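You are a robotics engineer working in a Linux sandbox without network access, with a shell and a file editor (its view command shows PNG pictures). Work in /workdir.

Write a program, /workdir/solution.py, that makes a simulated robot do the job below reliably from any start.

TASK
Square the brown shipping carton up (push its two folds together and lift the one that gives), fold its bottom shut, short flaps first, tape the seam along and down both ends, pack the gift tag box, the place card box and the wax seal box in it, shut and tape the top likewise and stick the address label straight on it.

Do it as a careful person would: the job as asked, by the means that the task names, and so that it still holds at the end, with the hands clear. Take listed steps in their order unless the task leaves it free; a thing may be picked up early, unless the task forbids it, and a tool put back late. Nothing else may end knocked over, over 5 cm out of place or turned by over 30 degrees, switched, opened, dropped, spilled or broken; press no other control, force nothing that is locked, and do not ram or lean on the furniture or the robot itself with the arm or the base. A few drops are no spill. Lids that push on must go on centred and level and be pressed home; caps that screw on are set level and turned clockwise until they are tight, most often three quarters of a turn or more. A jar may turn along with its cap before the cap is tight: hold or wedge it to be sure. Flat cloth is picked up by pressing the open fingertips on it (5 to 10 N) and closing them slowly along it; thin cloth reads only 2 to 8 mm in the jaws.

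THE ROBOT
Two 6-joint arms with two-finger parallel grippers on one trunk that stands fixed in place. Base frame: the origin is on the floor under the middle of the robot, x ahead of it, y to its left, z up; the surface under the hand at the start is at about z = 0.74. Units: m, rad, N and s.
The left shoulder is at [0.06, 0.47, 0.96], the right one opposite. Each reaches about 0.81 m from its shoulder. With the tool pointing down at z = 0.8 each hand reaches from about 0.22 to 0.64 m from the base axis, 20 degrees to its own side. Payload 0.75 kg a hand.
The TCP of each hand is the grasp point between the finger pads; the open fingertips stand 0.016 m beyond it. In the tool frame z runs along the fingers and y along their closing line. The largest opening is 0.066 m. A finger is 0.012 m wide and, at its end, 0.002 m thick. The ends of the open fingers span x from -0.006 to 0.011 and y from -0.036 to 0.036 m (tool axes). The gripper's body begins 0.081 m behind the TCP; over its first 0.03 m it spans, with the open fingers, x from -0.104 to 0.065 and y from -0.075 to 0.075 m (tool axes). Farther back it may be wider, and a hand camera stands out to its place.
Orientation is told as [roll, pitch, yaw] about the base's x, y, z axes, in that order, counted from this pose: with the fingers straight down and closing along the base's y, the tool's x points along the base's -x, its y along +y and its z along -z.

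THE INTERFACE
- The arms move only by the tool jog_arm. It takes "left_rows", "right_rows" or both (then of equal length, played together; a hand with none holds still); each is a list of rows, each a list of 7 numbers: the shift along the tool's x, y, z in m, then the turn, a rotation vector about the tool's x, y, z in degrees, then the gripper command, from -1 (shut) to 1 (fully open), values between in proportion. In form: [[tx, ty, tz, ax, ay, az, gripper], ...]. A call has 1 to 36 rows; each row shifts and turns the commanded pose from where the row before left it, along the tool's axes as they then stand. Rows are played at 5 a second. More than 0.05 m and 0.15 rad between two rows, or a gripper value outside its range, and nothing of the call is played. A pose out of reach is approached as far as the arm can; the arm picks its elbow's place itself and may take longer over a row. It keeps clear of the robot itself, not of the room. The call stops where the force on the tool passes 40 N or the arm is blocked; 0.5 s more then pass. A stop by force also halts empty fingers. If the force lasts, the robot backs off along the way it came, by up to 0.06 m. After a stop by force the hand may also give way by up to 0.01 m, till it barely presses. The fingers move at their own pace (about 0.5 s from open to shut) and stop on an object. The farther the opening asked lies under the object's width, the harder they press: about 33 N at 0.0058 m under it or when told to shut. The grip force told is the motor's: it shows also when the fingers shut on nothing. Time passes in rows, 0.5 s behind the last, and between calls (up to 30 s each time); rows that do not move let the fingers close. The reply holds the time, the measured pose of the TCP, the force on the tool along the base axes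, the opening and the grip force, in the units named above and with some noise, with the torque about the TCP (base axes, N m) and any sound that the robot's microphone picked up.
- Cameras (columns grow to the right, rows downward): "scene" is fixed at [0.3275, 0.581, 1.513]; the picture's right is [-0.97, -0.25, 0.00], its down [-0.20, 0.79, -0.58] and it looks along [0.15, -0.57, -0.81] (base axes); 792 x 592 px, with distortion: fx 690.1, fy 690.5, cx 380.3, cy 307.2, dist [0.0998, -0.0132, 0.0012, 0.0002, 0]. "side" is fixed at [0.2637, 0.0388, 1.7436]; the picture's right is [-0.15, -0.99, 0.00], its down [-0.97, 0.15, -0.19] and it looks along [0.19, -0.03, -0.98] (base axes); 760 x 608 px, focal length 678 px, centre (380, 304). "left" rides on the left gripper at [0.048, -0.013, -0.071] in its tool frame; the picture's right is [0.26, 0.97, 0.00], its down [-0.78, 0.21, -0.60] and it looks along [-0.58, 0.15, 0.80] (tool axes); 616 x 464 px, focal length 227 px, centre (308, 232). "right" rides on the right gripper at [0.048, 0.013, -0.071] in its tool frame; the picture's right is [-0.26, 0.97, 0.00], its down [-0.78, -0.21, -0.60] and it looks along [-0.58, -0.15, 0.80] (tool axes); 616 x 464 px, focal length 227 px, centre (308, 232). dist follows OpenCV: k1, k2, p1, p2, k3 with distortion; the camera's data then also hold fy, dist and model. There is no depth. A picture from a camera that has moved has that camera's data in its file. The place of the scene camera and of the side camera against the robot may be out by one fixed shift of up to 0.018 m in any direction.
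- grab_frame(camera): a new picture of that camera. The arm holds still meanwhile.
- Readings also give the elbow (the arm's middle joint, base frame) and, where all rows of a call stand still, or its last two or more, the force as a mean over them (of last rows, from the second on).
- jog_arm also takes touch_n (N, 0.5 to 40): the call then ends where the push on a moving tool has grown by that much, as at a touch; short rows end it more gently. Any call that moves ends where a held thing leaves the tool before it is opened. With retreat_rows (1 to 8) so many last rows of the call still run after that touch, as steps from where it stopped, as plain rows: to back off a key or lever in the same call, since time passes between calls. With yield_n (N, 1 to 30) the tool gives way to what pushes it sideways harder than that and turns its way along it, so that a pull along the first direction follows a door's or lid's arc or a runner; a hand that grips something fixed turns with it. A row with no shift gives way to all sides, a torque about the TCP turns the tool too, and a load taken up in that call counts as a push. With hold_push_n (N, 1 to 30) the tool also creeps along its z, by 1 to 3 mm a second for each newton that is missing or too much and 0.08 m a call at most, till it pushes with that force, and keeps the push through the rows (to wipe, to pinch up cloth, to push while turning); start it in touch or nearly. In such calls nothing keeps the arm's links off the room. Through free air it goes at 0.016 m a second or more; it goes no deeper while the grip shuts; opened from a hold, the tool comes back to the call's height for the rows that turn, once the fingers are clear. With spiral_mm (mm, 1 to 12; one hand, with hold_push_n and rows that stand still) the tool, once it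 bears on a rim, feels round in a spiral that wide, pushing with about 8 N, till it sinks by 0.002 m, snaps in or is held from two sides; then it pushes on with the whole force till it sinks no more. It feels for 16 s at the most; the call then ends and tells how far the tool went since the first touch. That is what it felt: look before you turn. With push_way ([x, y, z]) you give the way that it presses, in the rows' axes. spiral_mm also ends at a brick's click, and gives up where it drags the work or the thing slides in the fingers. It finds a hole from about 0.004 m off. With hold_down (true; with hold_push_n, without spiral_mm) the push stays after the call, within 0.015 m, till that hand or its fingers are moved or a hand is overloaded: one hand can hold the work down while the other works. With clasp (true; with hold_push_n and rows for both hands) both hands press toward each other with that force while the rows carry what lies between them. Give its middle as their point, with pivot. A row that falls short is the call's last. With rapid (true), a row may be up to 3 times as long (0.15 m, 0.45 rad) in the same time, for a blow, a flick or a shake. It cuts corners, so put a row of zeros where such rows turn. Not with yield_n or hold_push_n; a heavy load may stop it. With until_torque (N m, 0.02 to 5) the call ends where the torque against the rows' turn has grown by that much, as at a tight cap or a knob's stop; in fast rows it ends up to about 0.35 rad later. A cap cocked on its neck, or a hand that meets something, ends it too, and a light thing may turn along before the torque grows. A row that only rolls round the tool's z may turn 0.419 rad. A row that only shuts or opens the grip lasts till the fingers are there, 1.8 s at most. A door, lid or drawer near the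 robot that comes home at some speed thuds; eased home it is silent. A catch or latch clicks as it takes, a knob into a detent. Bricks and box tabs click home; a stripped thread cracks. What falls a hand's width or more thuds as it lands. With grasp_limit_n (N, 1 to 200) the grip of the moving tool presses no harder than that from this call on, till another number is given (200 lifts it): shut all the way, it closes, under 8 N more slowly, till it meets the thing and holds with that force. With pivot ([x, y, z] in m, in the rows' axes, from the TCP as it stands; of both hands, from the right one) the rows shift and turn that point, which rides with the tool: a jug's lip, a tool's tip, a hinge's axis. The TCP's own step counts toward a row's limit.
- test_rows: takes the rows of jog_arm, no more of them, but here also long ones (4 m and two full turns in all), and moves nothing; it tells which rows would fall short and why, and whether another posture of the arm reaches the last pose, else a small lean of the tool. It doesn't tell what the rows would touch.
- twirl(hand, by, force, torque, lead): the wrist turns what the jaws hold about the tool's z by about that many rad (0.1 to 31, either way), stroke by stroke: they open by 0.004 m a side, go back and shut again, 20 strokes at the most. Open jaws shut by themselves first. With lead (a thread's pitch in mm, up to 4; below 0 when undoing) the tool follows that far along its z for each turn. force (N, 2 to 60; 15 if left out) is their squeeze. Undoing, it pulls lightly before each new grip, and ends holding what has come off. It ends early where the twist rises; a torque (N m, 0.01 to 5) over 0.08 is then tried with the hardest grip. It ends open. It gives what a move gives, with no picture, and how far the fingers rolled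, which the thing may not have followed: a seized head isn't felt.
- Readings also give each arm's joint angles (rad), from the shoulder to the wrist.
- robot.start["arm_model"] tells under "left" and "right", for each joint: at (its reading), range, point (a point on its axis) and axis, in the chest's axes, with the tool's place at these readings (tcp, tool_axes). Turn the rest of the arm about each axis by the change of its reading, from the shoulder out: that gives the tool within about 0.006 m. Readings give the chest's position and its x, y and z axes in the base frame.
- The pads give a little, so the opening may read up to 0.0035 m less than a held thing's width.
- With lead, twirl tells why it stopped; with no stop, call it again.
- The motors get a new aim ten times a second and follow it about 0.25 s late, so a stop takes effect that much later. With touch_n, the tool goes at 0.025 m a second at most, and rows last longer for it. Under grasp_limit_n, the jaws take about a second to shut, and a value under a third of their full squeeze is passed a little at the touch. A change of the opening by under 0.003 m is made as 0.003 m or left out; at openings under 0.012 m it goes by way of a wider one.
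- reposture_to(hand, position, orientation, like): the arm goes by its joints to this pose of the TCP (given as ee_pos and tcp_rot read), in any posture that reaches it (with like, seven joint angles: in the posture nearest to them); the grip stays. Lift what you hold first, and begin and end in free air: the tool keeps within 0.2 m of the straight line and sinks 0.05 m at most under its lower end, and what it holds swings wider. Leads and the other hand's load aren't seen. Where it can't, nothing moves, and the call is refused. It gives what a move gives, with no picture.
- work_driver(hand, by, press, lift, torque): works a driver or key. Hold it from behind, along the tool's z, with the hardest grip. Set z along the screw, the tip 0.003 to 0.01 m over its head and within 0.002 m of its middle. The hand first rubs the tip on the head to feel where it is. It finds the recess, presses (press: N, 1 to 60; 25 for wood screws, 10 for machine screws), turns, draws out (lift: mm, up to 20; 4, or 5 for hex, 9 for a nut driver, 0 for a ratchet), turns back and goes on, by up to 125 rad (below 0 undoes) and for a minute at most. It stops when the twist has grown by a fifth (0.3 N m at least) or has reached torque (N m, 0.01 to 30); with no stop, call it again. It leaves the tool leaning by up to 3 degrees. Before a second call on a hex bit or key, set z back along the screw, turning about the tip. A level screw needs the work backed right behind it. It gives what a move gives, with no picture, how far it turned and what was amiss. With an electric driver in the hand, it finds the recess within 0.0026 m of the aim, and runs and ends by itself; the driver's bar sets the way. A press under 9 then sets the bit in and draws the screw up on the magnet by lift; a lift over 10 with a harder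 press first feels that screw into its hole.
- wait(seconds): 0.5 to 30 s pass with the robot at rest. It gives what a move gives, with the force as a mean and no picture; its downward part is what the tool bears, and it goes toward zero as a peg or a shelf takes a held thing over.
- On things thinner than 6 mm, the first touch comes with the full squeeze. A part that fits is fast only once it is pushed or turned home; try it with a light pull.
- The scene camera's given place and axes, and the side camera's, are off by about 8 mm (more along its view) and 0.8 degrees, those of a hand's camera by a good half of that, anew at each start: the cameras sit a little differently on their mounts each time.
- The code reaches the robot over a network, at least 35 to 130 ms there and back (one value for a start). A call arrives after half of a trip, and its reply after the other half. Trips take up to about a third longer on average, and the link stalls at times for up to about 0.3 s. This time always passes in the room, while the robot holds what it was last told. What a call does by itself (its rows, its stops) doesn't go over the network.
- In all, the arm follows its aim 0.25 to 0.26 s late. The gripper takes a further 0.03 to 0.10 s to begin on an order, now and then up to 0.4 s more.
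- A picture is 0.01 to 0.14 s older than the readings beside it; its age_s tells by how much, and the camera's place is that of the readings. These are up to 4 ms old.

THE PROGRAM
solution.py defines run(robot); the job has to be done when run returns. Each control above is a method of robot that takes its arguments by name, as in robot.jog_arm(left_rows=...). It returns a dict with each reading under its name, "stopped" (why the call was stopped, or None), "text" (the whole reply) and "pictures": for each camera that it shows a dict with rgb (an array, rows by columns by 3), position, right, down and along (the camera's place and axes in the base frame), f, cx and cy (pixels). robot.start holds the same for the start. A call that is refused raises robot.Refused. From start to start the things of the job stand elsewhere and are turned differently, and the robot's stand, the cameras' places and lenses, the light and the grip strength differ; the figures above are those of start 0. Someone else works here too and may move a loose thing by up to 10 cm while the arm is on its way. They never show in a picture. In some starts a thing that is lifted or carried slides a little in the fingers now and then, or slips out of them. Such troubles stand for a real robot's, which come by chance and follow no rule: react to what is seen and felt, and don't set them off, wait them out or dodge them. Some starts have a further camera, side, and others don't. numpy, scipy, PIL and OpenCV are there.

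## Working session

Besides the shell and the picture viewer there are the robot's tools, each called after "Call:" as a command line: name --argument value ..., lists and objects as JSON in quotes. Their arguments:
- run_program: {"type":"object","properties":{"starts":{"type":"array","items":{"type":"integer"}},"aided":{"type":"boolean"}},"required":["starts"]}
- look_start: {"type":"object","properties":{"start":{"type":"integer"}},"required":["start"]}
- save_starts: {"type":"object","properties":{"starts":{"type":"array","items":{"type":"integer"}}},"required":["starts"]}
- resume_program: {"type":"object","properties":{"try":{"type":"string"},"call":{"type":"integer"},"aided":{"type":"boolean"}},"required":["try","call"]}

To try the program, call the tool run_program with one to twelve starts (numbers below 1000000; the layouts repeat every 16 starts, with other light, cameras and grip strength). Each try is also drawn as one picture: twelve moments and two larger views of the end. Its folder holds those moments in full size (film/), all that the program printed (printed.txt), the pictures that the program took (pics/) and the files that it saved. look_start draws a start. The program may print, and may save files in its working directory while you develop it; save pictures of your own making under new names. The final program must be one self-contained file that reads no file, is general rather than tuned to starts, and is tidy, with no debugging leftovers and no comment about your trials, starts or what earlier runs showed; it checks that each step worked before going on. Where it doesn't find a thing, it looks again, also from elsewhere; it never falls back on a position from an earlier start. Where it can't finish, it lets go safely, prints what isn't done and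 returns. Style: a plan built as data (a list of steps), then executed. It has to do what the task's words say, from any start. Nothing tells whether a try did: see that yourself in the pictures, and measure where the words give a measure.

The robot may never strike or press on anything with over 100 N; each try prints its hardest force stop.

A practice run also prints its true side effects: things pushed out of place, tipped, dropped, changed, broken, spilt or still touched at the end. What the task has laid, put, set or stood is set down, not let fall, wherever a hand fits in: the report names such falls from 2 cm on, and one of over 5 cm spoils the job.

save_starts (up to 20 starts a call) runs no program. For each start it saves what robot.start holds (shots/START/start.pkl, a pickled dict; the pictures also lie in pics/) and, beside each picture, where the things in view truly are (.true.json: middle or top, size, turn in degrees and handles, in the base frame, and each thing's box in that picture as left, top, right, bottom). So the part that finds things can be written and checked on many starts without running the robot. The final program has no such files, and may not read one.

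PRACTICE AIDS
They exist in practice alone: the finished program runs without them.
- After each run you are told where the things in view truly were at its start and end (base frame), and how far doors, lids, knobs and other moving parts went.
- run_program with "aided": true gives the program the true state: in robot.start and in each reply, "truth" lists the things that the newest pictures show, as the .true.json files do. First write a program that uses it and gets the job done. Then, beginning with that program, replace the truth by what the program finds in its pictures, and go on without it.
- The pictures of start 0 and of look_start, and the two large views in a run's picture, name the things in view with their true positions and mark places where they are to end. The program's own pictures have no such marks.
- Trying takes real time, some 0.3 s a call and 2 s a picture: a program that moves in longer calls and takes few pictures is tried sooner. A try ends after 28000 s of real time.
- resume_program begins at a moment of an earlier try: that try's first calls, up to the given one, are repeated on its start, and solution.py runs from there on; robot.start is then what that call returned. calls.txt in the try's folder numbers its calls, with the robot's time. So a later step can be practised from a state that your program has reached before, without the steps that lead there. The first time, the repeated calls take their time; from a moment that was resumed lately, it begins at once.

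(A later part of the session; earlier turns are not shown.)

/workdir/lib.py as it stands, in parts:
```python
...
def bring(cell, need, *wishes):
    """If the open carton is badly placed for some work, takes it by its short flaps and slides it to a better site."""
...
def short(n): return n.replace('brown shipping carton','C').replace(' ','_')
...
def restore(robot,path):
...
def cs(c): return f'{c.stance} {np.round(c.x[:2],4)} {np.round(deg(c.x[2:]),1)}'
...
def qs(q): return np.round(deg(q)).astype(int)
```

```bash
cd /workdir; cat src/m_label.py src/y_plan.py src/z_dev.py
```

```text
# ---------------------------------------------------------------- the address label

def label_axes(ahead, slope, swing, roll):
    """The hand's axes with the label's end between the pads: it runs ahead and down, and the hand is swung in its plane."""
    R = aim(slant(ahead, slope), roll * np.cross(ahead, EZ))
    return rot(roll * rad(swing) * R[:, 1]) @ R


def label_place(carton):
    """The label's frame on the near top flap, along the seam."""
    return Pose(carton.top - 0.04 * carton.w, carton.level.R @ rot(-SQUARE * EZ))


def laying_path(carton, swing, roll):
    """The label's far end comes down first and the rest follows it; then the fingers draw back."""
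    steps = ((-0.013, 0.09), (-0.013, 0.055), (-0.013, 0.04), (-0.0244, 0.009), (-0.045, 0.009), (-0.06, 0.012), (-0.08, 0.04))
    return [tips_at(label_place(carton)((0, along, height)), label_axes(carton.u, 55, swing, roll)) for along, height in steps]


def smoothing_path(carton, lean):
    """The fingertips press the label's far end, its middle and its near end."""
    def press(along, force, height):
        touch = pressing(label_place(carton)(along * EY), EZ, aim(slant(-carton.u, lean), -carton.u))
        return [touch + height * EZ, touch, touch.pushing(-force * EZ), touch, touch + height * EZ]

    far, middle, near = press(0.028, 6, 0.012), press(0.003, 9, 0.008), press(-0.026, 6, 0.025)
    return [far[0] + (0.05 * EZ + 0.01 * carton.u)] + far + middle + [middle[1] + 0.025 * EZ] + near + [near[-1] + 0.04 * EZ]


def take_label(cell):
    """The left hand pinches the label's free end and peels it off the feeder."""
    arm, feeder = cell.left, cell.known("label feeder")
    ahead, arm.grip, paths = feeder.pose.R[:, 1], grip_for(0.03), []
    options = [(slope, swing, roll) for slope in (55, 45, 35, 27) for swing in (0, 25, -25) for roll in (1, -1)
               if Way(arm, [laying_path(cell.carton, swing, roll)]).ease > 0.1]
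    for option in options:
        grasp = tips_at(feeder.pose((0, -0.072, 0.0765)), label_axes(ahead, *option))
        paths.append([grasp + (0.06 * EZ - 0.03 * ahead), grasp + -0.028 * ahead, grasp, grasp + 0.006 * EZ,
                      grasp + (0.03 * EZ - 0.01 * ahead), grasp + 0.09 * EZ])
    way = Way(arm, paths, cell.obstacles("label feeder"), 0.15)
    cell.approach("label feeder", way)
    cell.move({arm: way.path[2]}, 0.04)
    arm.grip = -1.0
    cell.move({arm: way.path[3]}, 0.008)
    cell.stay([arm], 3)
    cell.move({arm: way.path[4:]}, 0.04)
    cell.label_hold = options[way.choice][1:]
    ribbon = arm.pose([(x, 0, z) for x in (-0.004, 0.004, 0.012) for z in (0.02, 0.024, 0.028)])
    if agreement([cell.look("left")], is_white, ribbon).mean() < 0.2:
        raise Trouble("the label is not in the fingers")
    cell.carry(arm, "label")


def stick_label(cell):
    """The left hand lays the label on the top; the right one presses it on, and holds it while the left one lets go."""
    left, right = cell.left, cell.right
    carton = cell.known("carton")
    if not left.carried:
        take_label(cell)
    lay = Way(left, [laying_path(carton, *cell.label_hold)])
    cell.approach("carton", lay)
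    cell.move({left: lay.path[2:4]}, 0.03)
    right.grip = grip_for(0.02)
    press = Way(right, [smoothing_path(cell.carton, lean) for lean in (12, 22, 32, 42)])
    cell.begin(press)
    cell.move({right: press.path[2:9]}, 0.035)
    cell.release([left], 0.012)
    cell.move({left: lay.path[4:]}, 0.03)
    cell.move({right: press.path[9:]}, 0.04)
    cell.watch(carton.top)
    views = cell.views()
    carton = cell.locate(cell.carton, views=views)
    label, support = Thing("label", label_place(carton)).fitted(views, WIDE)
    if support < SEEN or label.pose.gap(label_place(carton))[1] > rad(10):
        raise Trouble("the label does not lie straight on the top")
# ---------------------------------------------------------------- the job

PLAN = [
    ("set the cameras and the arms against the mat", calibrate),
    ("find the things", survey),
    ("lift the flat carton's fold", lift_fold),
    ("square the carton up", bend_square),
    ("stand it with its bottom up", roll_up, "upturned"),
    ("fold the bottom's short flaps", fold_short_flaps),
    ("fold the bottom's long flaps", fold_long_flaps),
    ("tape the bottom", tape_seam),
    ("tip the carton over", tip_over),
    ("stand it upright", roll_up, "upright"),
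    *((f"pack the {name}", pack, name) for name in BOXES),
    ("fold the top's short flaps", fold_short_flaps),
    ("fold the top's long flaps", fold_long_flaps),
    ("tape the top", tape_seam),
    ("stick the address label on", stick_label),
]
TRIES = 4


def attempt(cell, text, step, *arguments):
    """Carries a step out, anew after any trouble. Returns whether it came off."""
    for _ in range(TRIES):
        try:
            step(cell, *arguments)
            return True
        except (Trouble, cell.robot.Refused) as trouble:
            print(f"Trying to {text}: {trouble}")
            with suppress(Trouble, cell.robot.Refused):
                cell.recover()
    return False


def leave(cell):
    """Sets down what is still carried, and takes the hands clear."""
    for arm in cell.arms.values():
        if arm.carried in cell.things:
            put_back(cell, arm)
    if cell.things:
        cell.travel({arm: parked(arm) for arm in cell.arms.values()})


def run(robot):
    cell = Cell(robot)
    failed = next((k for k, step in enumerate(PLAN) if not attempt(cell, *step)), None)
    attempt(cell, "take the hands clear", leave)
    print("The job is done." if failed is None else "Not done: " + "; ".join(text for text, *_ in PLAN[failed:]) + ".")
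# ---- dev harness
import os, sys, pickle, time
np.set_printoptions(precision=4, suppress=True, linewidth=200)
LOG=[]; TRUTH={}; NCALL=[0]
def short(n): return n.replace('brown shipping carton','C').replace(' ','_')
class Spy:
    def __init__(s,robot): s._r=robot; s.start=robot.start; s.Refused=robot.Refused; s.rig=None; s.note(robot.start)
    def note(s,rep):
        for t in rep.get('truth',[]): TRUTH[short(t['name'])]=dict(t,call=NCALL[0])
    def __getattr__(s,name):
        def f(**kw):
            rep=getattr(s._r,name)(**kw); NCALL[0]+=1; s.note(rep)
            if rep['stopped']: print(f'[{NCALL[0]}] STOP',rep['stopped'][:110])
            extra=[l for l in rep['text'].split('\n') if not l.startswith(('stops so far','t:','left_','right_','chest','left joints','right joints','stopped','taken'))]
            if extra: print(f'[{NCALL[0]}]   >>',extra)
            LOG.append(dict(n=NCALL[0],name=name,state=state(s.rig) if s.rig else None,kw={k:v for k,v in kw.items() if not k.endswith('_rows')},hands=[k[:-5] for k in kw if k.endswith('_rows')],
                rep={k:v for k,v in rep.items() if k!='pictures'},
                cams={k:{a:b for a,b in c.items() if a!='rgb'} for k,c in rep.get('pictures',{}).items()},
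                arms={h:dict(aim=a.aim.copy(),trend=a.trend.copy(),bias=a.bias.copy(),cmd=(a.command.p,a.command.R),err=a.error.copy(),load=a.load,push=a.push.copy()) for h,a in s.rig.arms.items()} if s.rig else None))
            for k,c in rep.get('pictures',{}).items():
                os.makedirs('im',exist_ok=True); cv2.imwrite(f'im/{NCALL[0]:03d}_{k}.png',np.asarray(c['rgb'])[...,::-1])
            return rep
        return f
def plain(o):
    if isinstance(o,Arm): return {'@':'ArmRef','hand':o.hand}
    if type(o).__name__ in globals() and hasattr(o,'__dict__'): return {'@':type(o).__name__,**{k:plain(v) for k,v in o.__dict__.items()}}
    if isinstance(o,dict): return {k:plain(v) for k,v in o.items()}
    if isinstance(o,(list,tuple)): return type(o)(plain(v) for v in o)
    return o
def unplain(o,rig=None):
    if isinstance(o,dict):
        if o.get('@')=='ArmRef': return rig.arms[o['hand']]
        if '@' in o:
            x=object.__new__(globals()[o['@']]); x.__dict__.update({k:unplain(v,rig) for k,v in o.items() if k!='@'}); return x
        return {k:unplain(v,rig) for k,v in o.items()}
    if isinstance(o,(list,tuple)): return type(o)(unplain(v,rig) for v in o)
    return o
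def state(rig):
    return pickle.loads(pickle.dumps(dict(n=NCALL[0],truth=TRUTH,arms={h:plain(a.__dict__) for h,a in rig.arms.items()},rig=plain({k:v for k,v in rig.__dict__.items() if k not in('robot','reply','arms','left','right')}))))
def checkpoint(rig,name):
    pickle.dump(state(rig),open(f'ck_{name}.pkl','wb')); print(f'== checkpoint {name} call {NCALL[0]} t={rig.reply.get("t")}')
def restore(robot,path):
    if isinstance(path,tuple):
        import glob
        d=glob.glob(f'/workdir/runs/{path[0]:03d}_'+(f'start{path[2]}' if len(path)>2 else '*'))[0]; e=[e for e in pickle.load(open(d+'/log.pkl','rb')) if e['n']==path[1]][0]
        st=e.get('state')
        if st is None:
            st=pickle.load(open(sorted(glob.glob(d+'/ck_*.pkl'))[0],'rb')); st['n']=e['n']
            for h,a in e['arms'].items(): st['arms'][h].update(aim=a['aim'],trend=a['trend'],bias=a['bias'],command=plain(Pose(*a['cmd'])),push=a['push'],load=a['load'])
    else: st=pickle.load(open(path,'rb'))
    rig=object.__new__(Cell); rig.things={}; rig.doubted=set(); rig.robot=robot; rig.arms={}; rig.reply=robot.start if robot else {}
    for h,d in st['arms'].items():
        a=object.__new__(Arm); a.point=TIP; a.held=[]; a.adrift=a.pinching=False; a.carried=a.grasp=None; a.hold=Pose(); a.__dict__.update(unplain(d)); rig.arms[h]=a
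    rig.left,rig.right=rig.arms['left'],rig.arms['right']; rig.__dict__.update(unplain(st['rig'],rig)); NCALL[0]=st['n']; TRUTH.update(st['truth'])
    if robot and 'left_ee_pos' in robot.start and robot.start.get('t'):
        for a in rig.arms.values(): a.read(robot.start)
    return rig
def say(rig,tag,*arms):
    for a in arms or rig.arms.values():
        p,g=a.pose,a.goal
        print(f"[{NCALL[0]} t={rig.reply['t']}] {tag} {a.hand[0]} tip{np.round(p(TIP),3)} e{np.round((p(TIP)-g(TIP))*1e3,1)} r{np.round(deg(rotvec(p.R@g.R.T)),1)} F{a.force} gap{a.opening}")
def tcarton(tag=''):
    c=TRUTH.get('C_inside'); n=max(v['call'] for v in TRUTH.values())
    print('   ',tag,c['top'],c['yaw'],' '.join(f"{k[2:].replace('_flap','').replace('_bottom','B').replace('_top','T').replace('_wall','W')}={v['now']:.0f}" for k,v in sorted(TRUTH.items()) if 'now' in v and v['call']>=n-1))
def draw(view,blocks,col=(255,0,0),k=1,im=None):
    if im is None: im=cv2.resize(view.rgb[...,::-1],None,fx=k,fy=k,interpolation=cv2.INTER_CUBIC)
    for pose,half in blocks:
        P=pose(CORNERS*half)
        if view.depth(P).min()<0.005: continue
        uv=np.int32(((view.project(P)+0.5)*k-0.5)*16)
        for i in range(8):
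            for j in range(i):
                if np.sum(CORNERS[i]!=CORNERS[j])==1: cv2.line(im,tuple(uv[i]),tuple(uv[j]),col,1,cv2.LINE_AA,4)
    return im
def crop(view,im,centre,size,k=1,out=480):
    uv=(view.project(centre)+0.5)*k; r=size/2*view.f[0]/view.depth(centre)*k
    M=np.array([[out/2/r,0,out/2-uv[0]*out/2/r],[0,out/2/r,out/2-uv[1]*out/2/r]])
    return cv2.warpAffine(im,M,(out,out),flags=cv2.INTER_CUBIC)
def snap(rig,*names):
    return [rig.look(n) for n in names or rig.fixed]
def runplan(cell,first=0,last=99,tries=2):
    for k,(text,step,*args) in enumerate(PLAN):
        if not first<=k<=last: continue
        print(f'--- {k} {text} [call {NCALL[0]} t={cell.reply.get("t")}]'); pickle.dump(state(cell),open(f'ck_{k}.pkl','wb'))
        for n in range(tries):
            try: step(cell,*args); break
            except (Trouble,cell.robot.Refused) as e:
                import traceback; print(f'[{NCALL[0]}] TROUBLE {e} @'+'<'.join(f'{f.name}:{f.lineno}' for f in traceback.extract_tb(sys.exc_info()[2])[:0:-1][:4]))
                if n==tries-1: return False
                with suppress(Trouble,cell.robot.Refused): cell.recover()
    print(f'--- end [call {NCALL[0]} t={cell.reply.get("t")}]'); pickle.dump(state(cell),open(f'ck_end.pkl','wb'))
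    if last>=99: leave(cell)
    return True
def brief(t): return cs(t) if isinstance(t,Carton) else f'{t.name} {np.round(t.pose.p,4)} {deg(t.x[2]):.1f}'
def logged(owner,name,f):
    g=getattr(owner,name) if owner else globals()[name]
    def h(*a,**k):
        r=g(*a,**k); print(f'[{NCALL[0]}]   {name}',f(r,*a)); return r
    setattr(owner,name,h) if owner else globals().__setitem__(name,h)
def trace_on():
    logged(Cell,'spot',lambda r,c,v,g,*a: f'{brief(r[0])} s={r[1]:.2f} d={np.round((r[0].x[:2]-g[0].x[:2])*1e3)}')
    logged(Cell,'check_hold',lambda r,c,a: f'{np.round(a.hold.p,4)} {np.round(deg(rotvec(a.hold.R@(GUN_HOLD if a.carried=="tape gun" else box_hold(a.carried)).R.T)),1)} gap {a.opening}')
    logged(None,'best_site',lambda r,*a: f'{np.round(r[0].x[:2],3)} {deg(r[0].x[2]):.0f} gain {r[1]:.1f}')
    logged(None,'tape_shares',lambda r,*a: np.round(r,2)); logged(None,'seen_inside',lambda r,*a: r)
    logged(None,'gun_legs',lambda r,*a: f'askew {r[1]:.1f}')
def run(robot):
    sys.stdout=open('out.txt','w',buffering=1)
    spy=Spy(robot)
    rig=restore(spy,RESUME) if RESUME else Cell(spy)
    spy.rig=rig
    try: main(rig)
    except Exception as e:
        import traceback; traceback.print_exc(file=sys.stdout)
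    finally: pickle.dump(LOG,open('log.pkl','wb'))
RESUME=None
def ortho(view,origin,a,b,ra,rb,k=3000,grid=0.01):
    A=np.arange(ra[0],ra[1],1/k); B=np.arange(rb[1],rb[0],-1/k)
    P=origin+A[None,:,None]*a+B[:,None,None]*b
    uv=view.project(P).astype(np.float32); im=cv2.remap(np.ascontiguousarray(view.rgb[...,::-1]),uv[...,0],uv[...,1],cv2.INTER_CUBIC)
    if grid:
        ov=im.copy()
        for t in np.arange(np.ceil(ra[0]/grid),ra[1]/grid):
            x=int((t*grid-ra[0])*k); cv2.line(ov,(x,0),(x,im.shape[0]),(255,0,0) if t%5 else (0,0,255),1)
            if t%2==0: cv2.putText(im,f'{t*grid*1000:.0f}',(x-12,12),0,0.4,(0,0,255)); cv2.putText(ov,f'{t*grid*1000:.0f}',(x-12,12),0,0.4,(0,0,255))
        for t in np.arange(np.ceil(rb[0]/grid),rb[1]/grid):
            y=int((rb[1]-t*grid)*k); cv2.line(ov,(0,y),(im.shape[1],y),(255,0,0) if t%5 else (0,0,255),1)
            if t%2==0: cv2.putText(im,f'{t*grid*1000:.0f}',(0,y+4),0,0.4,(0,0,255)); cv2.putText(ov,f'{t*grid*1000:.0f}',(0,y+4),0,0.4,(0,0,255))
        im=cv2.addWeighted(im,0.7,ov,0.3,0)
    return im

SHOTS=[]
def shot(rig,name,centre,size=0.2,tag='',out=380,flip=False):
    v=rig.look(name); im=crop(v,np.ascontiguousarray(v.rgb[...,::-1]),np.asarray(centre,float),size,1,out)
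    if flip: im=np.ascontiguousarray(im[::-1,::-1])
    cv2.putText(im,f'{NCALL[0]} {tag}',(4,16),0,0.5,(0,0,255),2); SHOTS.append(im)
    S=SHOTS+[np.zeros_like(im)]*(-len(SHOTS)%4); cv2.imwrite('shots.png',np.vstack([np.hstack(S[i:i+4]) for i in range(0,len(S),4)])); return v
def lying(x): return level(x)+CARD*EZ
def tilt(d,t): return d*np.sin(rad(t))-EZ*np.cos(rad(t))
def show(views,blocks,centre,size=0.45,tag='',out=380):
    for v in views:
        im=crop(v,draw(v,blocks,k=2),np.asarray(centre,float),size,2,out)
        cv2.putText(im,f'{NCALL[0]} {tag}',(4,16),0,0.5,(0,0,255),2); SHOTS.append(im)
    S=SHOTS+[np.zeros_like(im)]*(-len(SHOTS)%4); cv2.imwrite('shots.png',np.vstack([np.hstack(S[i:i+4]) for i in range(0,len(S),4)]))
def cs(c): return f'{c.stance} {np.round(c.x[:2],4)} {np.round(deg(c.x[2:]),1)}'
def keep(views,name): pickle.dump([plain({k:v for k,v in dict(name=w.name,rgb=w.rgb,f=w.f,c=w.c,dist=w.dist,pose=w.pose,white=w.white).items()}) for w in views],open(f'views_{name}.pkl','wb'))
def kept(path):
    out=[]
    for d in unplain(pickle.load(open(path,'rb'))): out.append(View(d['name'],dict(rgb=d['rgb'],f=d['f'][0],fy=d['f'][1],cx=d['c'][0],cy=d['c'][1],dist=d['dist']),d['pose'],d['white']))
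    return out

def gun_err(cell,tag,c=None,off=vec(0.0055,-0.003,0)):
    g=TRUTH['red_tape_gun']; L=cell.left; P=L.pose@GUN_HOLD.inv(); c=c or cell.carton
    h=vec(*g['handles'][0])-g['centre']; a=lambda v: deg(np.arctan2(v[2],-v@c.u)); d=a(h)-a(P.R@vec(-0.0934,-0.0173,0))
    roller=vec(*g['centre'])+off+P.R@rot(-rad(d)*EZ)@vec(0.1375,-0.0505,0); loc=lambda p: np.round(c.level.R.T@(p-c.top)*1e3).astype(int)
    print(f'[{NCALL[0]}] {tag} lean',round(a(-P.R[:,0])),'+',round(d,1),'roller',loc(P(ROLLER)),loc(roller),'skew',round(g['yaw']-deg(c.x[2])),'F',np.round(c.level.R.T@L.force),'gap',L.opening,'C',TRUTH['C']['centre'][:2],TRUTH['C']['yaw'])
def qs(q): return np.round(deg(q)).astype(int)
```

```bash
cd /workdir; cat src/b_vis.py; cat lg.py last mk e.py
```

```text
# ---------------------------------------------------------------- pictures

def camera_pose(picture):
    axes = np.column_stack([picture["right"], picture["down"], picture["along"]])
    return Pose(picture["position"], Rotation.from_matrix(axes).as_matrix())


class View:
    """A picture with its camera. Its features are log brightness, log green/red and log green/blue."""

    def __init__(self, name, picture, pose, white=(5.45, 0, 0.02)):
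        self.name, self.pose, self.rgb = name, pose, np.asarray(picture["rgb"])
        self.f = vec(picture["f"], picture.get("fy", picture["f"]))
        self.c = vec(picture["cx"], picture["cy"])
        self.dist = picture.get("dist")
        self.size = vec(*self.rgb.shape[1::-1])
        self.hidden = np.zeros(self.rgb.shape[:2], np.uint8)
        self.log = log = np.log(cv2.GaussianBlur(self.rgb.astype(np.float32), (0, 0), 0.6) + 12)
        self.feat = np.dstack([log.mean(2), log[..., 1] - log[..., 0], log[..., 1] - log[..., 2]])
        self.balance(white)

    def balance(self, white):
        """Stacks the features, counted from those of the bare table, on the picture's own colours."""
        self.white, self.maps = white, {}
        self.stack = np.dstack([self.feat - np.float32(white), np.exp(self.log)])

    def depth(self, points):
        return (np.asarray(points) - self.pose.p) @ self.pose.R[:, 2]

    def project(self, points, pose=None):
        pose = pose or self.pose
        X = (np.asarray(points, float) - pose.p) @ pose.R
        xy = X[..., :2] / np.maximum(X[..., 2:], 1e-3)
        if self.dist is not None:
            k1, k2, p1, p2, k3 = self.dist
            x, y = xy[..., 0], xy[..., 1]
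            r2 = np.minimum(x * x + y * y, 2.0)
            k = 1 + r2 * (k1 + r2 * (k2 + r2 * k3))
            xy = np.stack([x * k + 2 * p1 * x * y + p2 * (r2 + 2 * x * x),
                           y * k + p1 * (r2 + 2 * y * y) + 2 * p2 * x * y], -1)
        return xy * self.f + self.c

    def inside(self, uv, margin=2):
        return ((uv > margin) & (uv < self.size - 1 - margin)).all(-1)

    def cover(self, solid, mask):
        """Paints a convex solid's shadow into a mask, and returns which of its corners go round it."""
        uv = np.float32(np.clip(self.project(solid), -4000, 4000))
        hull = cv2.convexHull(uv, returnPoints=False)[:, 0]
        cv2.fillConvexPoly(mask, np.int32(uv[hull] * 16), 1, shift=4)
        return hull

    def hide(self, solids):
        for solid in solids:
            if self.depth(solid).min() > -0.005:
                self.cover(solid, self.hidden)

    def sample(self, uv, image=None):
        image = self.feat if image is None else image
        flat = uv.reshape(-1, 2).astype(np.float32)
        grid = np.vstack([flat, np.zeros((1000 - len(flat) % 1000, 2), np.float32)]).reshape(-1, 1000, 2)
        out = cv2.remap(image, grid[..., 0], grid[..., 1], cv2.INTER_LINEAR, borderMode=cv2.BORDER_REPLICATE)
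        return out.reshape((-1,) + image.shape[2:])[:len(flat)].reshape(uv.shape[:-1] + image.shape[2:])

    def across(self, points, along, outward):
        """Where edge points lie in the picture, the edge's normal there, and pixels per metre along it."""
        uv = self.project(points)
        t = self.project(points + 1e-3 * along) - uv
        n = t[:, ::-1] * (-1, 1) / (norm(t, axis=1, keepdims=True) + 1e-12)
        k = ((self.project(points + 1e-3 * outward) - uv) * n).sum(1)
        return uv, n * np.where(k < 0, -1, 1)[:, None], np.abs(k) * 1e3

    def profile(self, uv, n, reach, image=None):
        """Half-pixel steps across an edge: the steps, what is seen there, and whether it is in the picture."""
        d = np.arange(-reach, reach + 0.01, 0.5)
        line = uv[:, None] + d[None, :, None] * n[:, None]
        t = (n[:, ::-1] * (-1.5, 1.5))[:, None]
        return d, sum(self.sample(line + k * t, image) for k in (-1, 0, 1)) / 3, self.inside(line)


def peak(d, score):
    """Place and height of each row's highest score."""
    k = np.clip(score.argmax(1), 1, len(d) - 2)
    a, b, c = (score[np.arange(len(k)), k + j] for j in (-1, 0, 1))
    return d[k] + 0.5 * np.clip(0.5 * (a - c) / np.minimum(a - 2 * b + c, -1e-9), -1, 1), b * (b >= a) * (b >= c)


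def along_lines(lines, step):
    """Points on (from, to, outward) lines, with the lines' directions and outward directions."""
    out = []
    for a, b, outward in lines:
        a, b = np.asarray(a, float), np.asarray(b, float)
        k = max(2, round(norm(b - a) / step))
        out.append([a + (b - a) * ((np.arange(k) + 0.5) / k)[:, None], np.tile(unit(b - a), (k, 1)),
                    np.tile(vec(*outward), (k, 1))])
    return [np.vstack(part) for part in zip(*out)]


def soften(r):
    """Residuals whose squares sum to a Cauchy loss."""
    return np.sign(r) * np.sqrt(np.log1p(r * r))


def table_grid(xs, ys, z):
    X, Y = np.meshgrid(xs, ys, indexing="ij")
    return np.stack([X, Y, np.full_like(X, z)], -1)


# ---------------------------------------------------------------- the cutting mat, as a ruler for all cameras

MAT_HALF = vec(0.2, 0.22, 0)
MAT_RIM = along_lines([((k * 0.2, -0.22, 0), (k * 0.2, 0.22, 0), (k, 0, 0)) for k in (1, -1)]
                      + [((-0.2, k * 0.22, 0), (0.2, k * 0.22, 0), (0, k, 0)) for k in (1, -1)], 0.005)
MAT_GRID = along_lines([((x, -0.2, 0), (x, 0.2, 0), EX) for x in np.arange(-0.18, 0.18, 0.05)]
                       + [((-0.18, y, 0), (0.18, y, 0), EY) for y in np.arange(-0.2, 0.21, 0.05)], 0.01)


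def find_mat(views):
    """Middle of the mat: the place that holds the most green and the least bare table."""
    grid = table_grid(np.arange(0.1, 1.0, 0.004), np.arange(-0.5, 0.5, 0.004), TABLE)
    score = np.zeros(grid.shape[:2], np.float32)
    for view in views:
        uv = view.project(grid)
        f = view.sample(uv)
        bare = (f[..., 0] > 4.9) & (np.abs(f[..., 1]) < 0.1) & (f[..., 2] < 0.15)
        score += ((f[..., 1] > 0.18) * 1.0 - bare) * view.inside(uv) / len(views)
    score = cv2.boxFilter(score, -1, (110, 100))
    return grid[np.unravel_index(score.argmax(), score.shape)] if score.max() > 0.08 else None


def mat_marks(view, mat, reach, grid):
    """Points of the mat's rim or grid lines, with where they are seen and the normal there."""
    points, along, outward = MAT_GRID if grid else MAT_RIM
    points = points + mat
    uv, n, scale = view.across(points, along, outward)
    ok = view.inside(uv, 6 if grid else -reach) & (view.depth(points) > 0.03) & (scale > (300 if grid else 100))
    points, uv, n = points[ok], uv[ok], n[ok]
    if not len(points):
        return points, uv, n
    d, f, seen = view.profile(uv, n, reach + 3)
    if grid:
        a, mid, b = f[:, 2:-10], f[:, 6:-6], f[:, 10:-2]
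        good = (np.minimum(a[..., 1], b[..., 1]) > 0.15) & (np.abs(a[..., 0] - b[..., 0]) < 0.12)
        score = (mid[..., 0] - 0.5 * (a[..., 0] + b[..., 0])) / 0.03
    else:
        a, b, light = f[:, :-12], f[:, 12:], np.exp(f[..., 0])
        good = ((a[..., 1] - b[..., 1] > 0.12) & (a[..., 1] > 0.1) & (b[..., 0] - a[..., 0] > 0.15)
                & (b[..., 2] < 0.17) & seen[:, :-12] & seen[:, 12:])
        score = (light[:, 7:-5] - light[:, 5:-7]) / 6
    off, height = peak(d[6:-6], score * good)
    return points[height > 1], (uv + off[:, None] * n)[height > 1], n[height > 1]


def table_white(view, mat):
    """The features of the bare table round the mat."""
    points = mat + MAT_RIM[0] + 0.015 * MAT_RIM[2]
    uv = view.project(points)
    f = view.sample(uv)[view.inside(uv) & (view.depth(points) > 0.03)]
    f = f[(f[:, 0] > 4.6) & (np.abs(f[:, 1]) < 0.13) & (np.abs(f[:, 2]) < 0.16)]
    return np.median(f[f[:, 0] >= np.median(f[:, 0])], 0) if len(f) > 20 else view.white


def align_to_mat(view, mat, shift, turn, reaches):
    """Moves the view's camera so that the mat fits. Returns the fit's information matrix, or None."""
    given, x = view.pose, np.zeros(6)

    def moved(x):
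        return Pose(given.p + x[:3], rot(x[3:]) @ given.R)

    def misses(x):
        return ((view.project(points, moved(x)) - uv) * n).sum(1)

    for reach in reaches:
        marks = [mat_marks(view, mat, reach, grid) for grid in ((False, True) if reach <= 3 else (False,))]
        points, uv, n = (np.vstack(part) for part in zip(*marks))
        if len(points) < 25:
            view.pose = given
            return None
        fit = least_squares(lambda x: np.r_[0.5 * soften(misses(x) / max(0.4, reach / 6)), x[:3] / shift, x[3:] / turn],
                            x, x_scale=[0.01] * 3 + [0.03] * 3, max_nfev=30)
        x = fit.x
        view.pose = moved(x)
    if np.mean(np.abs(misses(x)) < 0.7) < 0.85:
        view.pose = given
        return None
    view.grid_marks = len(marks[-1][0])
    return fit.jac.T @ fit.jac


# lg.py run start first last: per-call state from the log
import sys,glob; from lib import *
d=glob.glob(f'/workdir/runs/{int(sys.argv[1]):03d}_start{sys.argv[2]}')[0]; L=pickle.load(open(d+'/log.pkl','rb'))
for e in L:
    if int(sys.argv[3])<=e['n']<=int(sys.argv[4]) and e['name']!='grab_frame':
        r=e['rep']; out=[]
        for h in (sys.argv[5:] or e['hands'] or SIDE):
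            a=e['arms'][h]; q=inverse(h,read_pose(r,h),np.delete(r[h+'_joint angles'],2))[0]; P=forward(h,q+a['err'][:6])+a['err'][6:9]; G=forward(h,a['aim']+a['err'][:6])+a['err'][6:9]
            out.append(f"{h[0]} {np.round(P(TIP),3)} e{np.round((P(TIP)-G(TIP))*1e3).astype(int)} r{np.round(deg(rotvec(P.R@G.R.T))).astype(int)} q{qs(q)} F{np.round(r[h+'_wrist_force']).astype(int)} g{r[h+'_finger_gap']*1e3:.1f}")
        print(e['n'],e['name'][:4],r['t'],' | '.join(out),r.get('heard',''))
#!/bin/bash
cd /workdir; for d in $(ls -d runs/* | tail -${1:-1}); do echo "## $d"; cut -c1-${W:-200} $d/out.txt; cp $d/shots.png v/s.png 2>/dev/null; done
#!/bin/bash
cd /workdir; cat src/[a-y]_*.py src/z_dev.py > lib.py; cat lib.py "$@" > solution.py; python3 -m py_compile solution.py
def main(cell):
    trace_on(); runplan(cell,tries=1)
```

```bash
cd /workdir; tail -n 30 runs/071_start3/out.txt | cut -c1-220; ls runs/071_start3/im | tail -n 12
```

```text
[146]   best_site [0.396 0.056] -74 gain 0.0
[153]   spot upturned [0.3977 0.0553] [-74.6  90.2  43.4  88.   43.7  87.9] s=0.87 d=[ 2. -1.]
--- 7 tape the bottom [call 153 t=226.2]
[153]   best_site [0.398 0.055] -75 gain 0.0
[160]   spot tape gun [0.5943 0.4091 0.7699] -90.5 s=0.62 d=[0. 0.]
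[164]   gun_legs askew 0.6
[169]   check_hold [-0.0802 -0.0251  0.0026] [ 0.4  0.4 -1.2] gap 0.0218
[169]   gun_legs askew 0.9
[176]   spot upturned [0.3977 0.0554] [-74.5  90.1  43.1  88.   45.8  87.9] s=0.85 d=[-0.  0.]
[181]   gun_legs askew 0.9
[185]   >> ['heard: rip, rip, rip']
[187]   >> ['heard: rip, rip, rip']
[194]   >> ['heard: rip']
[197]   >> ['heard: snap']
[211]   spot upturned [0.3884 0.0574] [-76.2  91.5  90.   90.   90.2  89.9] s=0.85 d=[-12.   1.]
[211]   tape_shares [1. 1. 1.]
--- 8 tip the carton over [call 211 t=318.6]
[211]   best_site [0.549 0.08 ] -90 gain 44.5
[218]   spot upturned [0.3883 0.0576] [-76.1  91.4  89.9  90.   90.   89.9] s=0.74 d=[-0.  0.]
[227]   spot tipped [0.5512 0.0771] [-88.   88.6   2.2  -0.7  -1.1   1.1] s=0.86 d=[ 2. -3.]
--- 9 stand it upright [call 227 t=345.7]
[227]   best_site [0.381 0.024] -80 gain 264.1
[234]   spot tipped [0.5512 0.0771] [-88.   88.7   1.6  -0.4  -0.1   1.5] s=0.81 d=[0. 0.]
[244]   spot upright [0.3831 0.0273] [-79.9  89.    1.3  -0.2   1.6   0.7] s=0.75 d=[2. 3.]
--- 10 pack the gift tag box [call 244 t=370.3]
[251]   spot gift tag box [ 0.434  -0.3062  0.7659] 14.8 s=0.75 d=[3. 1.]
[259]   check_hold [0.0017 0.0159 0.0167] [-2.8  0.6 -2.1] gap 0.0488
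[266]   spot upright [0.3835 0.028 ] [-79.9  88.8   1.3   0.2   1.9   0.9] s=0.71 d=[0. 1.]
[272]   seen_inside False
[273] TROUBLE the gift tag box is not to be seen in the carton @pack:1640
249_side.png
250_left.png
251_right.png
256_scene.png
257_side.png
258_left.png
259_right.png
263_scene.png
264_side.png
265_left.png
266_right.png
272_right.png
```

View /workdir/runs/071_start3/im/272_right.png

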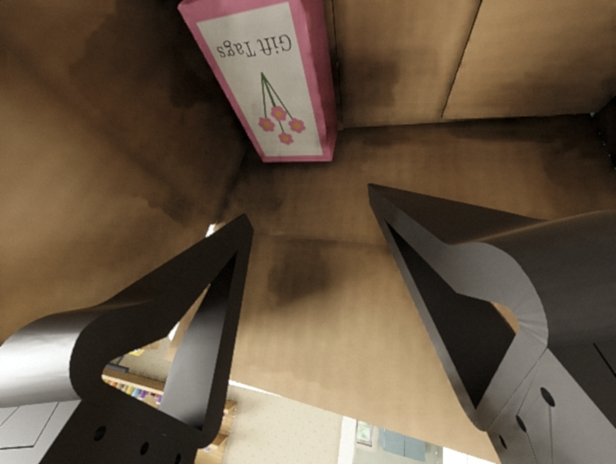

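```bash
cd /workdir; python3 lg.py 71 15 180 215; python3 lg.py 71 3 176 200
```

```text
180 jog_ 257.9 l [0.575 0.373 0.754] e[ 2 -1  2] r[0 0 0] q[  -5   55   68   44   73 -121] F[-12   0   7] g46.5 
181 jog_ 260.0 l [0.575 0.373 0.754] e[ 3 -1  2] r[0 0 0] q[  -5   55   68   44   73 -121] F[-11  -1   6] g21.7 
182 jog_ 262.4 l [0.516 0.391 0.929] e[ 1 -2 -3] r[0 0 0] q[  -8   28   82   42   85 -114] F[14  2 -6] g21.7 
183 jog_ 266.8 l [0.362 0.303 1.208] e[ 2 -4 -6] r[ 1  0 -1] q[ 45 -37 114 -34  49 -87] F[0 2 2] g21.7 
188 jog_ 273.4 r [0.379 0.074 1.01 ] e[-1  1  2] r[0 0 0] q[ 79  39  66 -79  65 -84] F[ -3 -12   0] g0.0 
189 jog_ 274.4 r [0.443 0.081 0.987] e[ 3 -3  1] r[0 0 0] q[ 72  46  58 -79  59 -88] F[ -4 -13   0] g0.0 
190 jog_ 275.2 r [0.437 0.087 0.987] e[-3  3  1] r[0 0 0] q[ 73  47  56 -78  60 -88] F[ -4 -14  -1] g0.0 
195 jog_ 278.6 r [0.415 0.081 0.917] e[-1  2  3] r[0 0 0] q[ 75  50  65 -85  59 -74] F[-1 -6 20] g0.0 
200 jog_ 282.5 l [ 0.428 -0.007  1.122] e[-3 -1 -4] r[ 1  0 -1] q[ 65  20  67 -45  57 -75] F[-6 13 -9] g21.7 
201 jog_ 283.4 l [ 0.431 -0.006  1.126] e[1 0 0] r[0 0 0] q[ 65  20  66 -46  57 -74] F[ -5  13 -10] g21.7 
202 jog_ 285.4 l [ 0.436 -0.058  1.044] e[1 0 1] r[0 0 0] q[ 68  41  44 -45  70 -89] F[-7 20 -9] g21.7 
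203 jog_ 291.4 l [0.419 0.057 1.088] e[ 2 -1 -3] r[0 0 0] q[ 64  11  85 -49  56 -71] F[  5 -12   4] g22.0 rip, rip, rip
204 jog_ 293.6 r [0.368 0.067 0.916] e[ 6 -2  2] r[ 0  0 -1] q[ 80  45  74 -85  63 -68] F[ 5 11  3] g0.0 
205 jog_ 297.3 l [0.39  0.233 1.063] e[ 4  1 -3] r[2 0 0] q[ 48 -23 132 -66  26 -48] F[ 5 -7  2] g22.0 snap
206 jog_ 298.3 r [0.359 0.072 0.952] e[-3  3 -2] r[0 0 0] q[ 81  42  73 -83  64 -74] F[ 0  2 -5] g0.0 
207 jog_ 303.0 r [ 0.435 -0.106  0.941] e[ 1  2 -3] r[0 0 1] q[  27   26   93 -121  -62 -109] F[-2 -1  2] g66.0 
208 jog_ 304.0 r [ 0.429 -0.079  0.872] e[ 0  4 -2] r[0 0 0] q[  30   34   94 -115  -56 -117] F[ 2 -1  2] g66.0 
209 jog_ 304.8 r [ 0.431 -0.082  0.871] e[ 1  1 -2] r[0 0 0] q[  30   34   95 -115  -56 -117] F[ 8  5 -6] g66.0 
210 jog_ 305.9 r [ 0.426 -0.066  0.874] e[-1  3  0] r[0 0 0] q[  32   34   93 -115  -55 -115] F[-7 -5  2] g66.0 
211 jog_ 309.1 l [0.378 0.294 1.032] e[ 4  0 -2] r[1 0 0] q[ 36 -32 147 -89  12 -22] F[-3  2 -2] g21.7 
212 jog_ 311.5 l [0.376 0.282 1.   ] e[ 3 -2  0] r[ 2 -1 -1] q[  43  -25  148 -100   21   -6] F[1 5 1] g22.0 | r [ 0.428 -0.064  0.874] e[1 4 1] r[1 0 0] q[  32   35   93 -114  -54 -116] F[-2 -7  4] g66.0 
213 jog_ 312.7 l [0.378 0.269 1.009] e[ 2 -3 -2] r[1 0 0] q[ 45 -24 145 -89  22 -21] F[-5 10 -7] g22.0 
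214 jog_ 313.8 l [0.381 0.258 1.018] e[ 2 -2 -2] r[1 0 0] q[ 47 -23 140 -78  25 -36] F[-5 12 -6] g22.0 
215 jog_ 315.0 l [0.385 0.242 1.029] e[ 3 -1 -1] r[1 0 0] q[ 51 -20 134 -67  31 -50] F[-5 12 -6] g22.0 
177 jog_ 258.7 r [0.403 0.093 0.914] e[-1 -1  1] r[ 0  0 -1] q[ 76  46  74 -89  53 -70] F[-1 -7 17] g0.0 
182 jog_ 262.7 l [0.425 0.011 1.122] e[-2 -2 -1] r[0 0 0] q[ 65  22  65 -48  62 -71] F[-5 12 -9] g21.8 
183 jog_ 263.5 l [0.426 0.01  1.123] e[ 0 -3  0] r[0 0 0] q[ 65  22  65 -47  62 -71] F[  5 -13  -3] g21.8 
184 jog_ 265.5 l [ 0.437 -0.038  1.04 ] e[ 0  0 -1] r[0 0 0] q[ 66  41  45 -45  71 -88] F[-8 17 -8] g21.8 
185 jog_ 271.5 l [0.407 0.075 1.085] e[ 0  0 -4] r[0 0 0] q[ 64  12  85 -50  61 -67] F[  5 -11   3] g21.8 rip, rip, rip
186 jog_ 273.8 r [0.348 0.08  0.914] e[-4  1  0] r[0 0 0] q[ 81  41  83 -89  57 -65] F[2 8 3] g0.0 
187 jog_ 277.5 l [0.362 0.248 1.058] e[ 1  2 -3] r[0 0 0] q[ 56 -23 135 -71  38 -36] F[ 3 -5  2] g21.8 rip, rip, rip
188 jog_ 278.5 r [0.347 0.082 0.952] e[-5  3 -1] r[0 0 0] q[ 81  37  81 -86  58 -71] F[ 1  0 -5] g0.0 
189 jog_ 283.1 r [ 0.44  -0.09   0.939] e[ 0  0 -5] r[0 0 1] q[  26   28   89 -123  -69 -110] F[-3 -1  1] g65.9 
190 jog_ 284.1 r [ 0.431 -0.064  0.872] e[-2  2 -1] r[0 0 0] q[  29   36   91 -118  -62 -118] F[1 1 2] g65.9 
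191 jog_ 285.0 r [ 0.433 -0.066  0.872] e[-1  0 -2] r[0 0 0] q[  29   36   91 -118  -62 -118] F[1 1 3] g65.9 
192 jog_ 286.0 r [ 0.429 -0.049  0.876] e[-1  3  2] r[0 0 0] q[  31   36   90 -118  -61 -116] F[-7 -5  3] g65.9 
193 jog_ 289.2 l [0.342 0.304 1.028] e[ 0 -1 -3] r[1 0 0] q[ 49 -34 150 -88  31 -16] F[-1  1 -1] g21.8 
194 jog_ 291.6 l [0.342 0.291 0.994] e[-1 -4 -2] r[ 2  0 -1] q[ 54 -26 152 -98  37  -1] F[0 6 0] g21.8 | r [ 0.431 -0.048  0.875] e[1 4 2] r[0 0 0] q[  31   36   89 -117  -61 -116] F[-2 -6  2] g65.9 rip
195 jog_ 292.9 l [0.346 0.28  1.004] e[-1 -3 -4] r[1 0 0] q[ 55 -25 148 -90  37 -14] F[-4 11 -6] g21.8 
196 jog_ 293.9 l [0.351 0.269 1.013] e[ 0 -3 -3] r[ 1  0 -1] q[ 56 -23 143 -79  38 -27] F[-3 10 -7] g21.8 
197 jog_ 295.1 l [0.356 0.255 1.024] e[ 0 -1 -3] r[1 0 0] q[ 57 -20 136 -69  42 -41] F[-4 11 -6] g21.8 snap
198 jog_ 296.2 l [0.354 0.277 1.024] e[ 0 -2  2] r[0 0 0] q[ 54 -24 138 -65  40 -46] F[ 4 -8 -4] g21.8 | r [ 0.431 -0.047  0.875] e[2 4 1] r[0 0 0] q[  31   36   89 -117  -61 -116] F[ 0 -1  2] g65.9 
199 jog_ 298.2 l [0.34  0.285 1.166] e[-1 -1  3] r[0 0 0] q[ 57 -35 122 -51  53 -65] F[  1  -1 -10] g21.8 
200 jog_ 299.4 r [ 0.443 -0.091  0.945] e[ 3 -1  2] r[0 0 0] q[  26   28   89 -123  -69 -109] F[ 1  0 -5] g65.9 
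```

```bash
cd /workdir; cat > t.py <<'E'
import sys,glob; from lib import *
for run,st,a,b in ((71,15,194,215),(71,3,176,198)):
    d=glob.glob(f'/workdir/runs/{run:03d}_start{st}')[0]; L=pickle.load(open(d+'/log.pkl','rb'))
    for e in L:
        if a<=e['n']<=b and e['name']!='grab_frame':
            T={short(t['name']):t for t in e['rep'].get('truth',[])}
            c=T.get('C'); g=T.get('red_tape_gun')
            print(e['n'],c and (c['centre'],c['yaw']),g and (g['centre'],g['yaw'],g.get('handles')),' '.join(f"{k[2:].replace('_flap','').replace('_bottom','B').replace('_top','T').replace('_wall','W')}={v['now']:.0f}" for k,v in sorted(T.items()) if 'now' in v and 'bottom' in k),e['rep'].get('heard',''))
E
python3 t.py; tail -n 14 runs/071_start15/out.txt | cut -c1-200; ls runs/071_start15/film
```

```text
195 ([0.327, 0.029, 0.861], -80.0) ([0.354, 0.263, 1.194], -74.0, [[0.332, 0.339, 1.246]]) backB=90 frontB=90 leftB=90 rightB=90 
200 ([0.327, 0.029, 0.861], -80.0) ([0.414, -0.044, 1.104], -83.0, [[0.404, 0.025, 1.168]]) backB=90 frontB=90 leftB=90 rightB=90 
201 ([0.327, 0.029, 0.861], -80.0) ([0.418, -0.044, 1.109], -82.0, [[0.407, 0.026, 1.172]]) backB=90 frontB=90 leftB=90 rightB=90 
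202 ([0.327, 0.029, 0.861], -80.0) ([0.421, -0.089, 1.016], -81.0, [[0.414, -0.041, 1.098]]) backB=90 frontB=90 leftB=90 rightB=90 
203 ([0.327, 0.029, 0.861], -80.0) ([0.406, 0.021, 1.067], -80.0, [[0.395, 0.085, 1.137]]) backB=90 frontB=90 leftB=90 rightB=90 rip, rip, rip
204 ([0.304, 0.022, 0.861], -75.0) ([0.407, 0.022, 1.067], -80.0, [[0.396, 0.086, 1.137]]) backB=90 frontB=90 leftB=90 rightB=90 
205 ([0.304, 0.022, 0.861], -75.0) ([0.379, 0.193, 1.052], -79.0, [[0.364, 0.273, 1.101]]) backB=90 frontB=90 leftB=90 rightB=90 snap
206 ([0.307, 0.023, 0.861], -75.0) ([0.379, 0.194, 1.052], -79.0, [[0.364, 0.274, 1.101]]) backB=90 frontB=90 leftB=90 rightB=90 
207 ([0.307, 0.023, 0.861], -75.0) ([0.379, 0.194, 1.052], -79.0, [[0.364, 0.274, 1.101]]) backB=90 frontB=90 leftB=90 rightB=90 
208 ([0.307, 0.023, 0.861], -75.0) ([0.379, 0.194, 1.052], -79.0, [[0.364, 0.274, 1.101]]) backB=90 frontB=90 leftB=90 rightB=90 
209 ([0.307, 0.023, 0.861], -75.0) ([0.379, 0.194, 1.052], -79.0, [[0.364, 0.274, 1.101]]) backB=90 frontB=90 leftB=90 rightB=90 
210 ([0.307, 0.023, 0.861], -75.0) ([0.379, 0.194, 1.052], -79.0, [[0.364, 0.274, 1.101]]) backB=90 frontB=90 leftB=90 rightB=90 
211 ([0.308, 0.022, 0.861], -75.0) ([0.368, 0.253, 1.025], -79.0, [[0.351, 0.337, 1.066]]) backB=90 frontB=90 leftB=90 rightB=90 
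212 ([0.303, 0.028, 0.861], -81.0) ([0.368, 0.24, 0.99], -77.0, [[0.349, 0.32, 1.038]]) backB=90 frontB=90 leftB=90 rightB=90 
213 ([0.301, 0.028, 0.861], -81.0) ([0.368, 0.229, 0.996], -79.0, [[0.352, 0.306, 1.05]]) backB=90 frontB=90 leftB=90 rightB=90 
214 ([0.302, 0.028, 0.861], -81.0) ([0.37, 0.219, 1.002], -79.0, [[0.355, 0.291, 1.062]]) backB=90 frontB=90 leftB=90 rightB=90 
215 ([0.302, 0.028, 0.861], -81.0) ([0.373, 0.206, 1.009], -79.0, [[0.361, 0.272, 1.076]]) backB=90 frontB=90 leftB=90 rightB=90 
177 ([0.321, 0.02, 0.861], -75.0) ([0.327, 0.262, 1.204], -70.0, [[0.3, 0.338, 1.253]]) backB=90 frontB=90 leftB=90 rightB=90 
182 ([0.321, 0.02, 0.861], -75.0) ([0.417, -0.042, 1.107], -76.0, [[0.4, 0.029, 1.168]]) backB=90 frontB=90 leftB=90 rightB=90 
183 ([0.321, 0.02, 0.861], -75.0) ([0.419, -0.043, 1.107], -77.0, [[0.402, 0.028, 1.168]]) backB=90 frontB=90 leftB=90 rightB=90 
184 ([0.321, 0.02, 0.861], -75.0) ([0.426, -0.084, 1.015], -78.0, [[0.416, -0.035, 1.095]]) backB=90 frontB=90 leftB=90 rightB=90 
185 ([0.321, 0.02, 0.861], -74.0) ([0.4, 0.022, 1.066], -76.0, [[0.383, 0.087, 1.133]]) backB=90 frontB=90 leftB=90 rightB=90 rip, rip, rip
186 ([0.313, 0.017, 0.861], -73.0) ([0.401, 0.024, 1.066], -75.0, [[0.384, 0.089, 1.133]]) backB=90 frontB=90 leftB=90 rightB=90 
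187 ([0.313, 0.017, 0.861], -73.0) ([0.354, 0.191, 1.049], -74.0, [[0.332, 0.271, 1.095]]) backB=90 frontB=90 leftB=90 rightB=90 rip, rip, rip
188 ([0.313, 0.017, 0.861], -73.0) ([0.355, 0.191, 1.049], -75.0, [[0.332, 0.271, 1.095]]) backB=90 frontB=90 leftB=90 rightB=90 
189 ([0.313, 0.017, 0.861], -73.0) ([0.355, 0.191, 1.049], -75.0, [[0.332, 0.272, 1.095]]) backB=90 frontB=90 leftB=90 rightB=90 
190 ([0.313, 0.017, 0.861], -73.0) ([0.355, 0.191, 1.049], -75.0, [[0.332, 0.272, 1.095]]) backB=90 frontB=90 leftB=90 rightB=90 
191 ([0.313, 0.017, 0.861], -73.0) ([0.355, 0.191, 1.049], -75.0, [[0.332, 0.272, 1.095]]) backB=90 frontB=90 leftB=90 rightB=90 
192 ([0.313, 0.017, 0.861], -73.0) ([0.355, 0.191, 1.049], -75.0, [[0.332, 0.272, 1.095]]) backB=90 frontB=90 leftB=90 rightB=90 
193 ([0.313, 0.017, 0.861], -73.0) ([0.336, 0.247, 1.02], -74.0, [[0.312, 0.33, 1.06]]) backB=90 frontB=90 leftB=90 rightB=90 
194 ([0.311, 0.019, 0.861], -76.0) ([0.337, 0.234, 0.984], -73.0, [[0.312, 0.313, 1.03]]) backB=90 frontB=90 leftB=90 rightB=90 rip
195 ([0.311, 0.02, 0.861], -76.0) ([0.339, 0.224, 0.991], -73.0, [[0.317, 0.3, 1.042]]) backB=90 frontB=90 leftB=90 rightB=90 
196 ([0.311, 0.02, 0.861], -76.0) ([0.344, 0.213, 0.997], -74.0, [[0.323, 0.286, 1.055]]) backB=90 frontB=90 leftB=90 rightB=90 
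197 ([0.312, 0.02, 0.861], -76.0) ([0.348, 0.202, 1.004], -74.0, [[0.329, 0.268, 1.069]]) backB=90 frontB=90 leftB=90 rightB=90 snap
198 ([0.309, 0.021, 0.861], -76.0) ([0.346, 0.223, 1.004], -75.0, [[0.328, 0.289, 1.07]]) backB=90 frontB=90 leftB=90 rightB=90 
[171]   spot upturned [0.4068 0.0423] [-80.1  90.   43.7  88.   43.9  87.8] s=0.79 d=[2. 1.]
--- 7 tape the bottom [call 171 t=246.8]
[171]   best_site [0.409 0.038] -80 gain 0.0
[178]   spot tape gun [0.591  0.2998 0.7687] -97.0 s=0.64 d=[-4.  6.]
[182]   gun_legs askew 1.0
[187]   check_hold [-0.0815 -0.0209  0.0027] [-1.6  0.7 -2.2] gap 0.0217
[187]   gun_legs askew 0.8
[194]   spot upturned [0.4067 0.042 ] [-80.1  90.   40.8  87.9  43.7  87.8] s=0.80 d=[-0. -0.]
[199]   gun_legs askew 0.8
[203]   >> ['heard: rip, rip, rip']
[205]   >> ['heard: snap']
[230]   spot upturned [0.3802 0.043 ] [-80.7  91.   89.6  89.9  89.9  90. ] s=0.72 d=[-27.   1.]
[230]   tape_shares [-0.    0.99 -0.3 ]
[230] TROUBLE the tape does not run along the seam and down both ends @tape_seam:1934
00_0s.png
01_20s.png
02_55s.png
03_70s.png
04_92s.png
05_116s.png
06_143s.png
07_185s.png
08_215s.png
09_255s.png
10_329s.png
11_341s.png
```

```bash
cd /workdir; tail -n 8 runs/071_start1/out.txt | cut -c1-600; python3 lg.py 71 1 64 73 right; cat > t.py <<'E'
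import sys,glob; from lib import *
c=restore(None,(71,71,1))
print(qs(c.right.aim),qs(c.left.aim),cs(c.carton))
import types
def sw(routes):
    for a,r in routes.items(): print(a.hand,[qs(q) for q in r]); 
    raise SystemExit
c.swing=sw
bring(c,bending_costs)
E
python3 t.py
```

```text
[46]   spot lying [0.5143 0.1515] [-90.3   2.3   0.5  -2.7   1.7  -4.7] s=0.79 d=[3. 1.]
[53]   spot lying [0.5143 0.1521] [-90.4   2.4   0.2  -2.7   1.5  -3.8] s=0.81 d=[0. 1.]
[62]   spot lying [0.5168 0.1529] [-89.7  29.1  -0.4  -4.4   1.8  -2. ] s=0.70 d=[3. 1.]
[71]   spot lying [0.5172 0.1539] [-89.3  42.8  -1.1  -1.2   1.1  -3.2] s=0.77 d=[3. 2.]
--- 3 square the carton up [call 71 t=86.2]
[71]   best_site [0.525 0.08 ] -95 gain 24.1
[72]   >> ["right hand out of reach, approached as far as the arm can: row 14 (row 14: the arm can't take that pose from this posture; short by 0.023 m and 0.087 rad)"]
[72] TROUBLE a move was cut short: out of reach @play:525<glide:535<swing:553<travel:1099
64 wait 78.1 r [0.495 0.07  0.879] e[-4  3  2] r[0 0 0] q[ 38  54  54  66  49 -90] F[-11 -12   2] g0.0 
65 jog_ 80.5 r [ 0.498 -0.059  0.824] e[ 0  0 -3] r[0 0 0] q[ 29  45  76  58  49 -98] F[ 3  1 -5] g0.0 
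66 jog_ 83.1 r [ 0.495 -0.097  0.944] e[-2  2 -3] r[0 0 0] q[ 25  31  77  50  60 -87] F[ 0  0 -6] g0.0 
67 jog_ 86.2 r [ 0.309 -0.129  1.051] e[1 2 1] r[0 0 0] q[52 -5 97  0 63 -3] F[6 8 2] g0.0 
72 jog_ 92.7 r [0.385 0.166 1.018] e[-14   9 129] r[  9 -16  18] q[ 62  34  73  88   1 -36] F[-3 -7  6] g28.9 
[52 -5 98  1 63 -3] [ 36 -25 116   0  64   2] lying [0.5143 0.1521] [-90.4   2.4   0.2  -2.7   1.5  -3.8]Traceback (most recent call last):
  File "/workdir/t.py", line 9, in <module>
    bring(c,bending_costs)
    ~~~~~^^^^^^^^^^^^^^^^^
  File "/workdir/lib.py", line 1320, in bring
    cell.approach("carton", *ways)
    ~~~~~~~~~~~~~^^^^^^^^^^^^^^^^^
  File "/workdir/lib.py", line 1112, in approach
    self.begin(*ways)
    ~~~~~~~~~~^^^^^^^
  File "/workdir/lib.py", line 1104, in begin
    raise Trouble("the work is out of reach")
lib.Trouble: the work is out of reach
```

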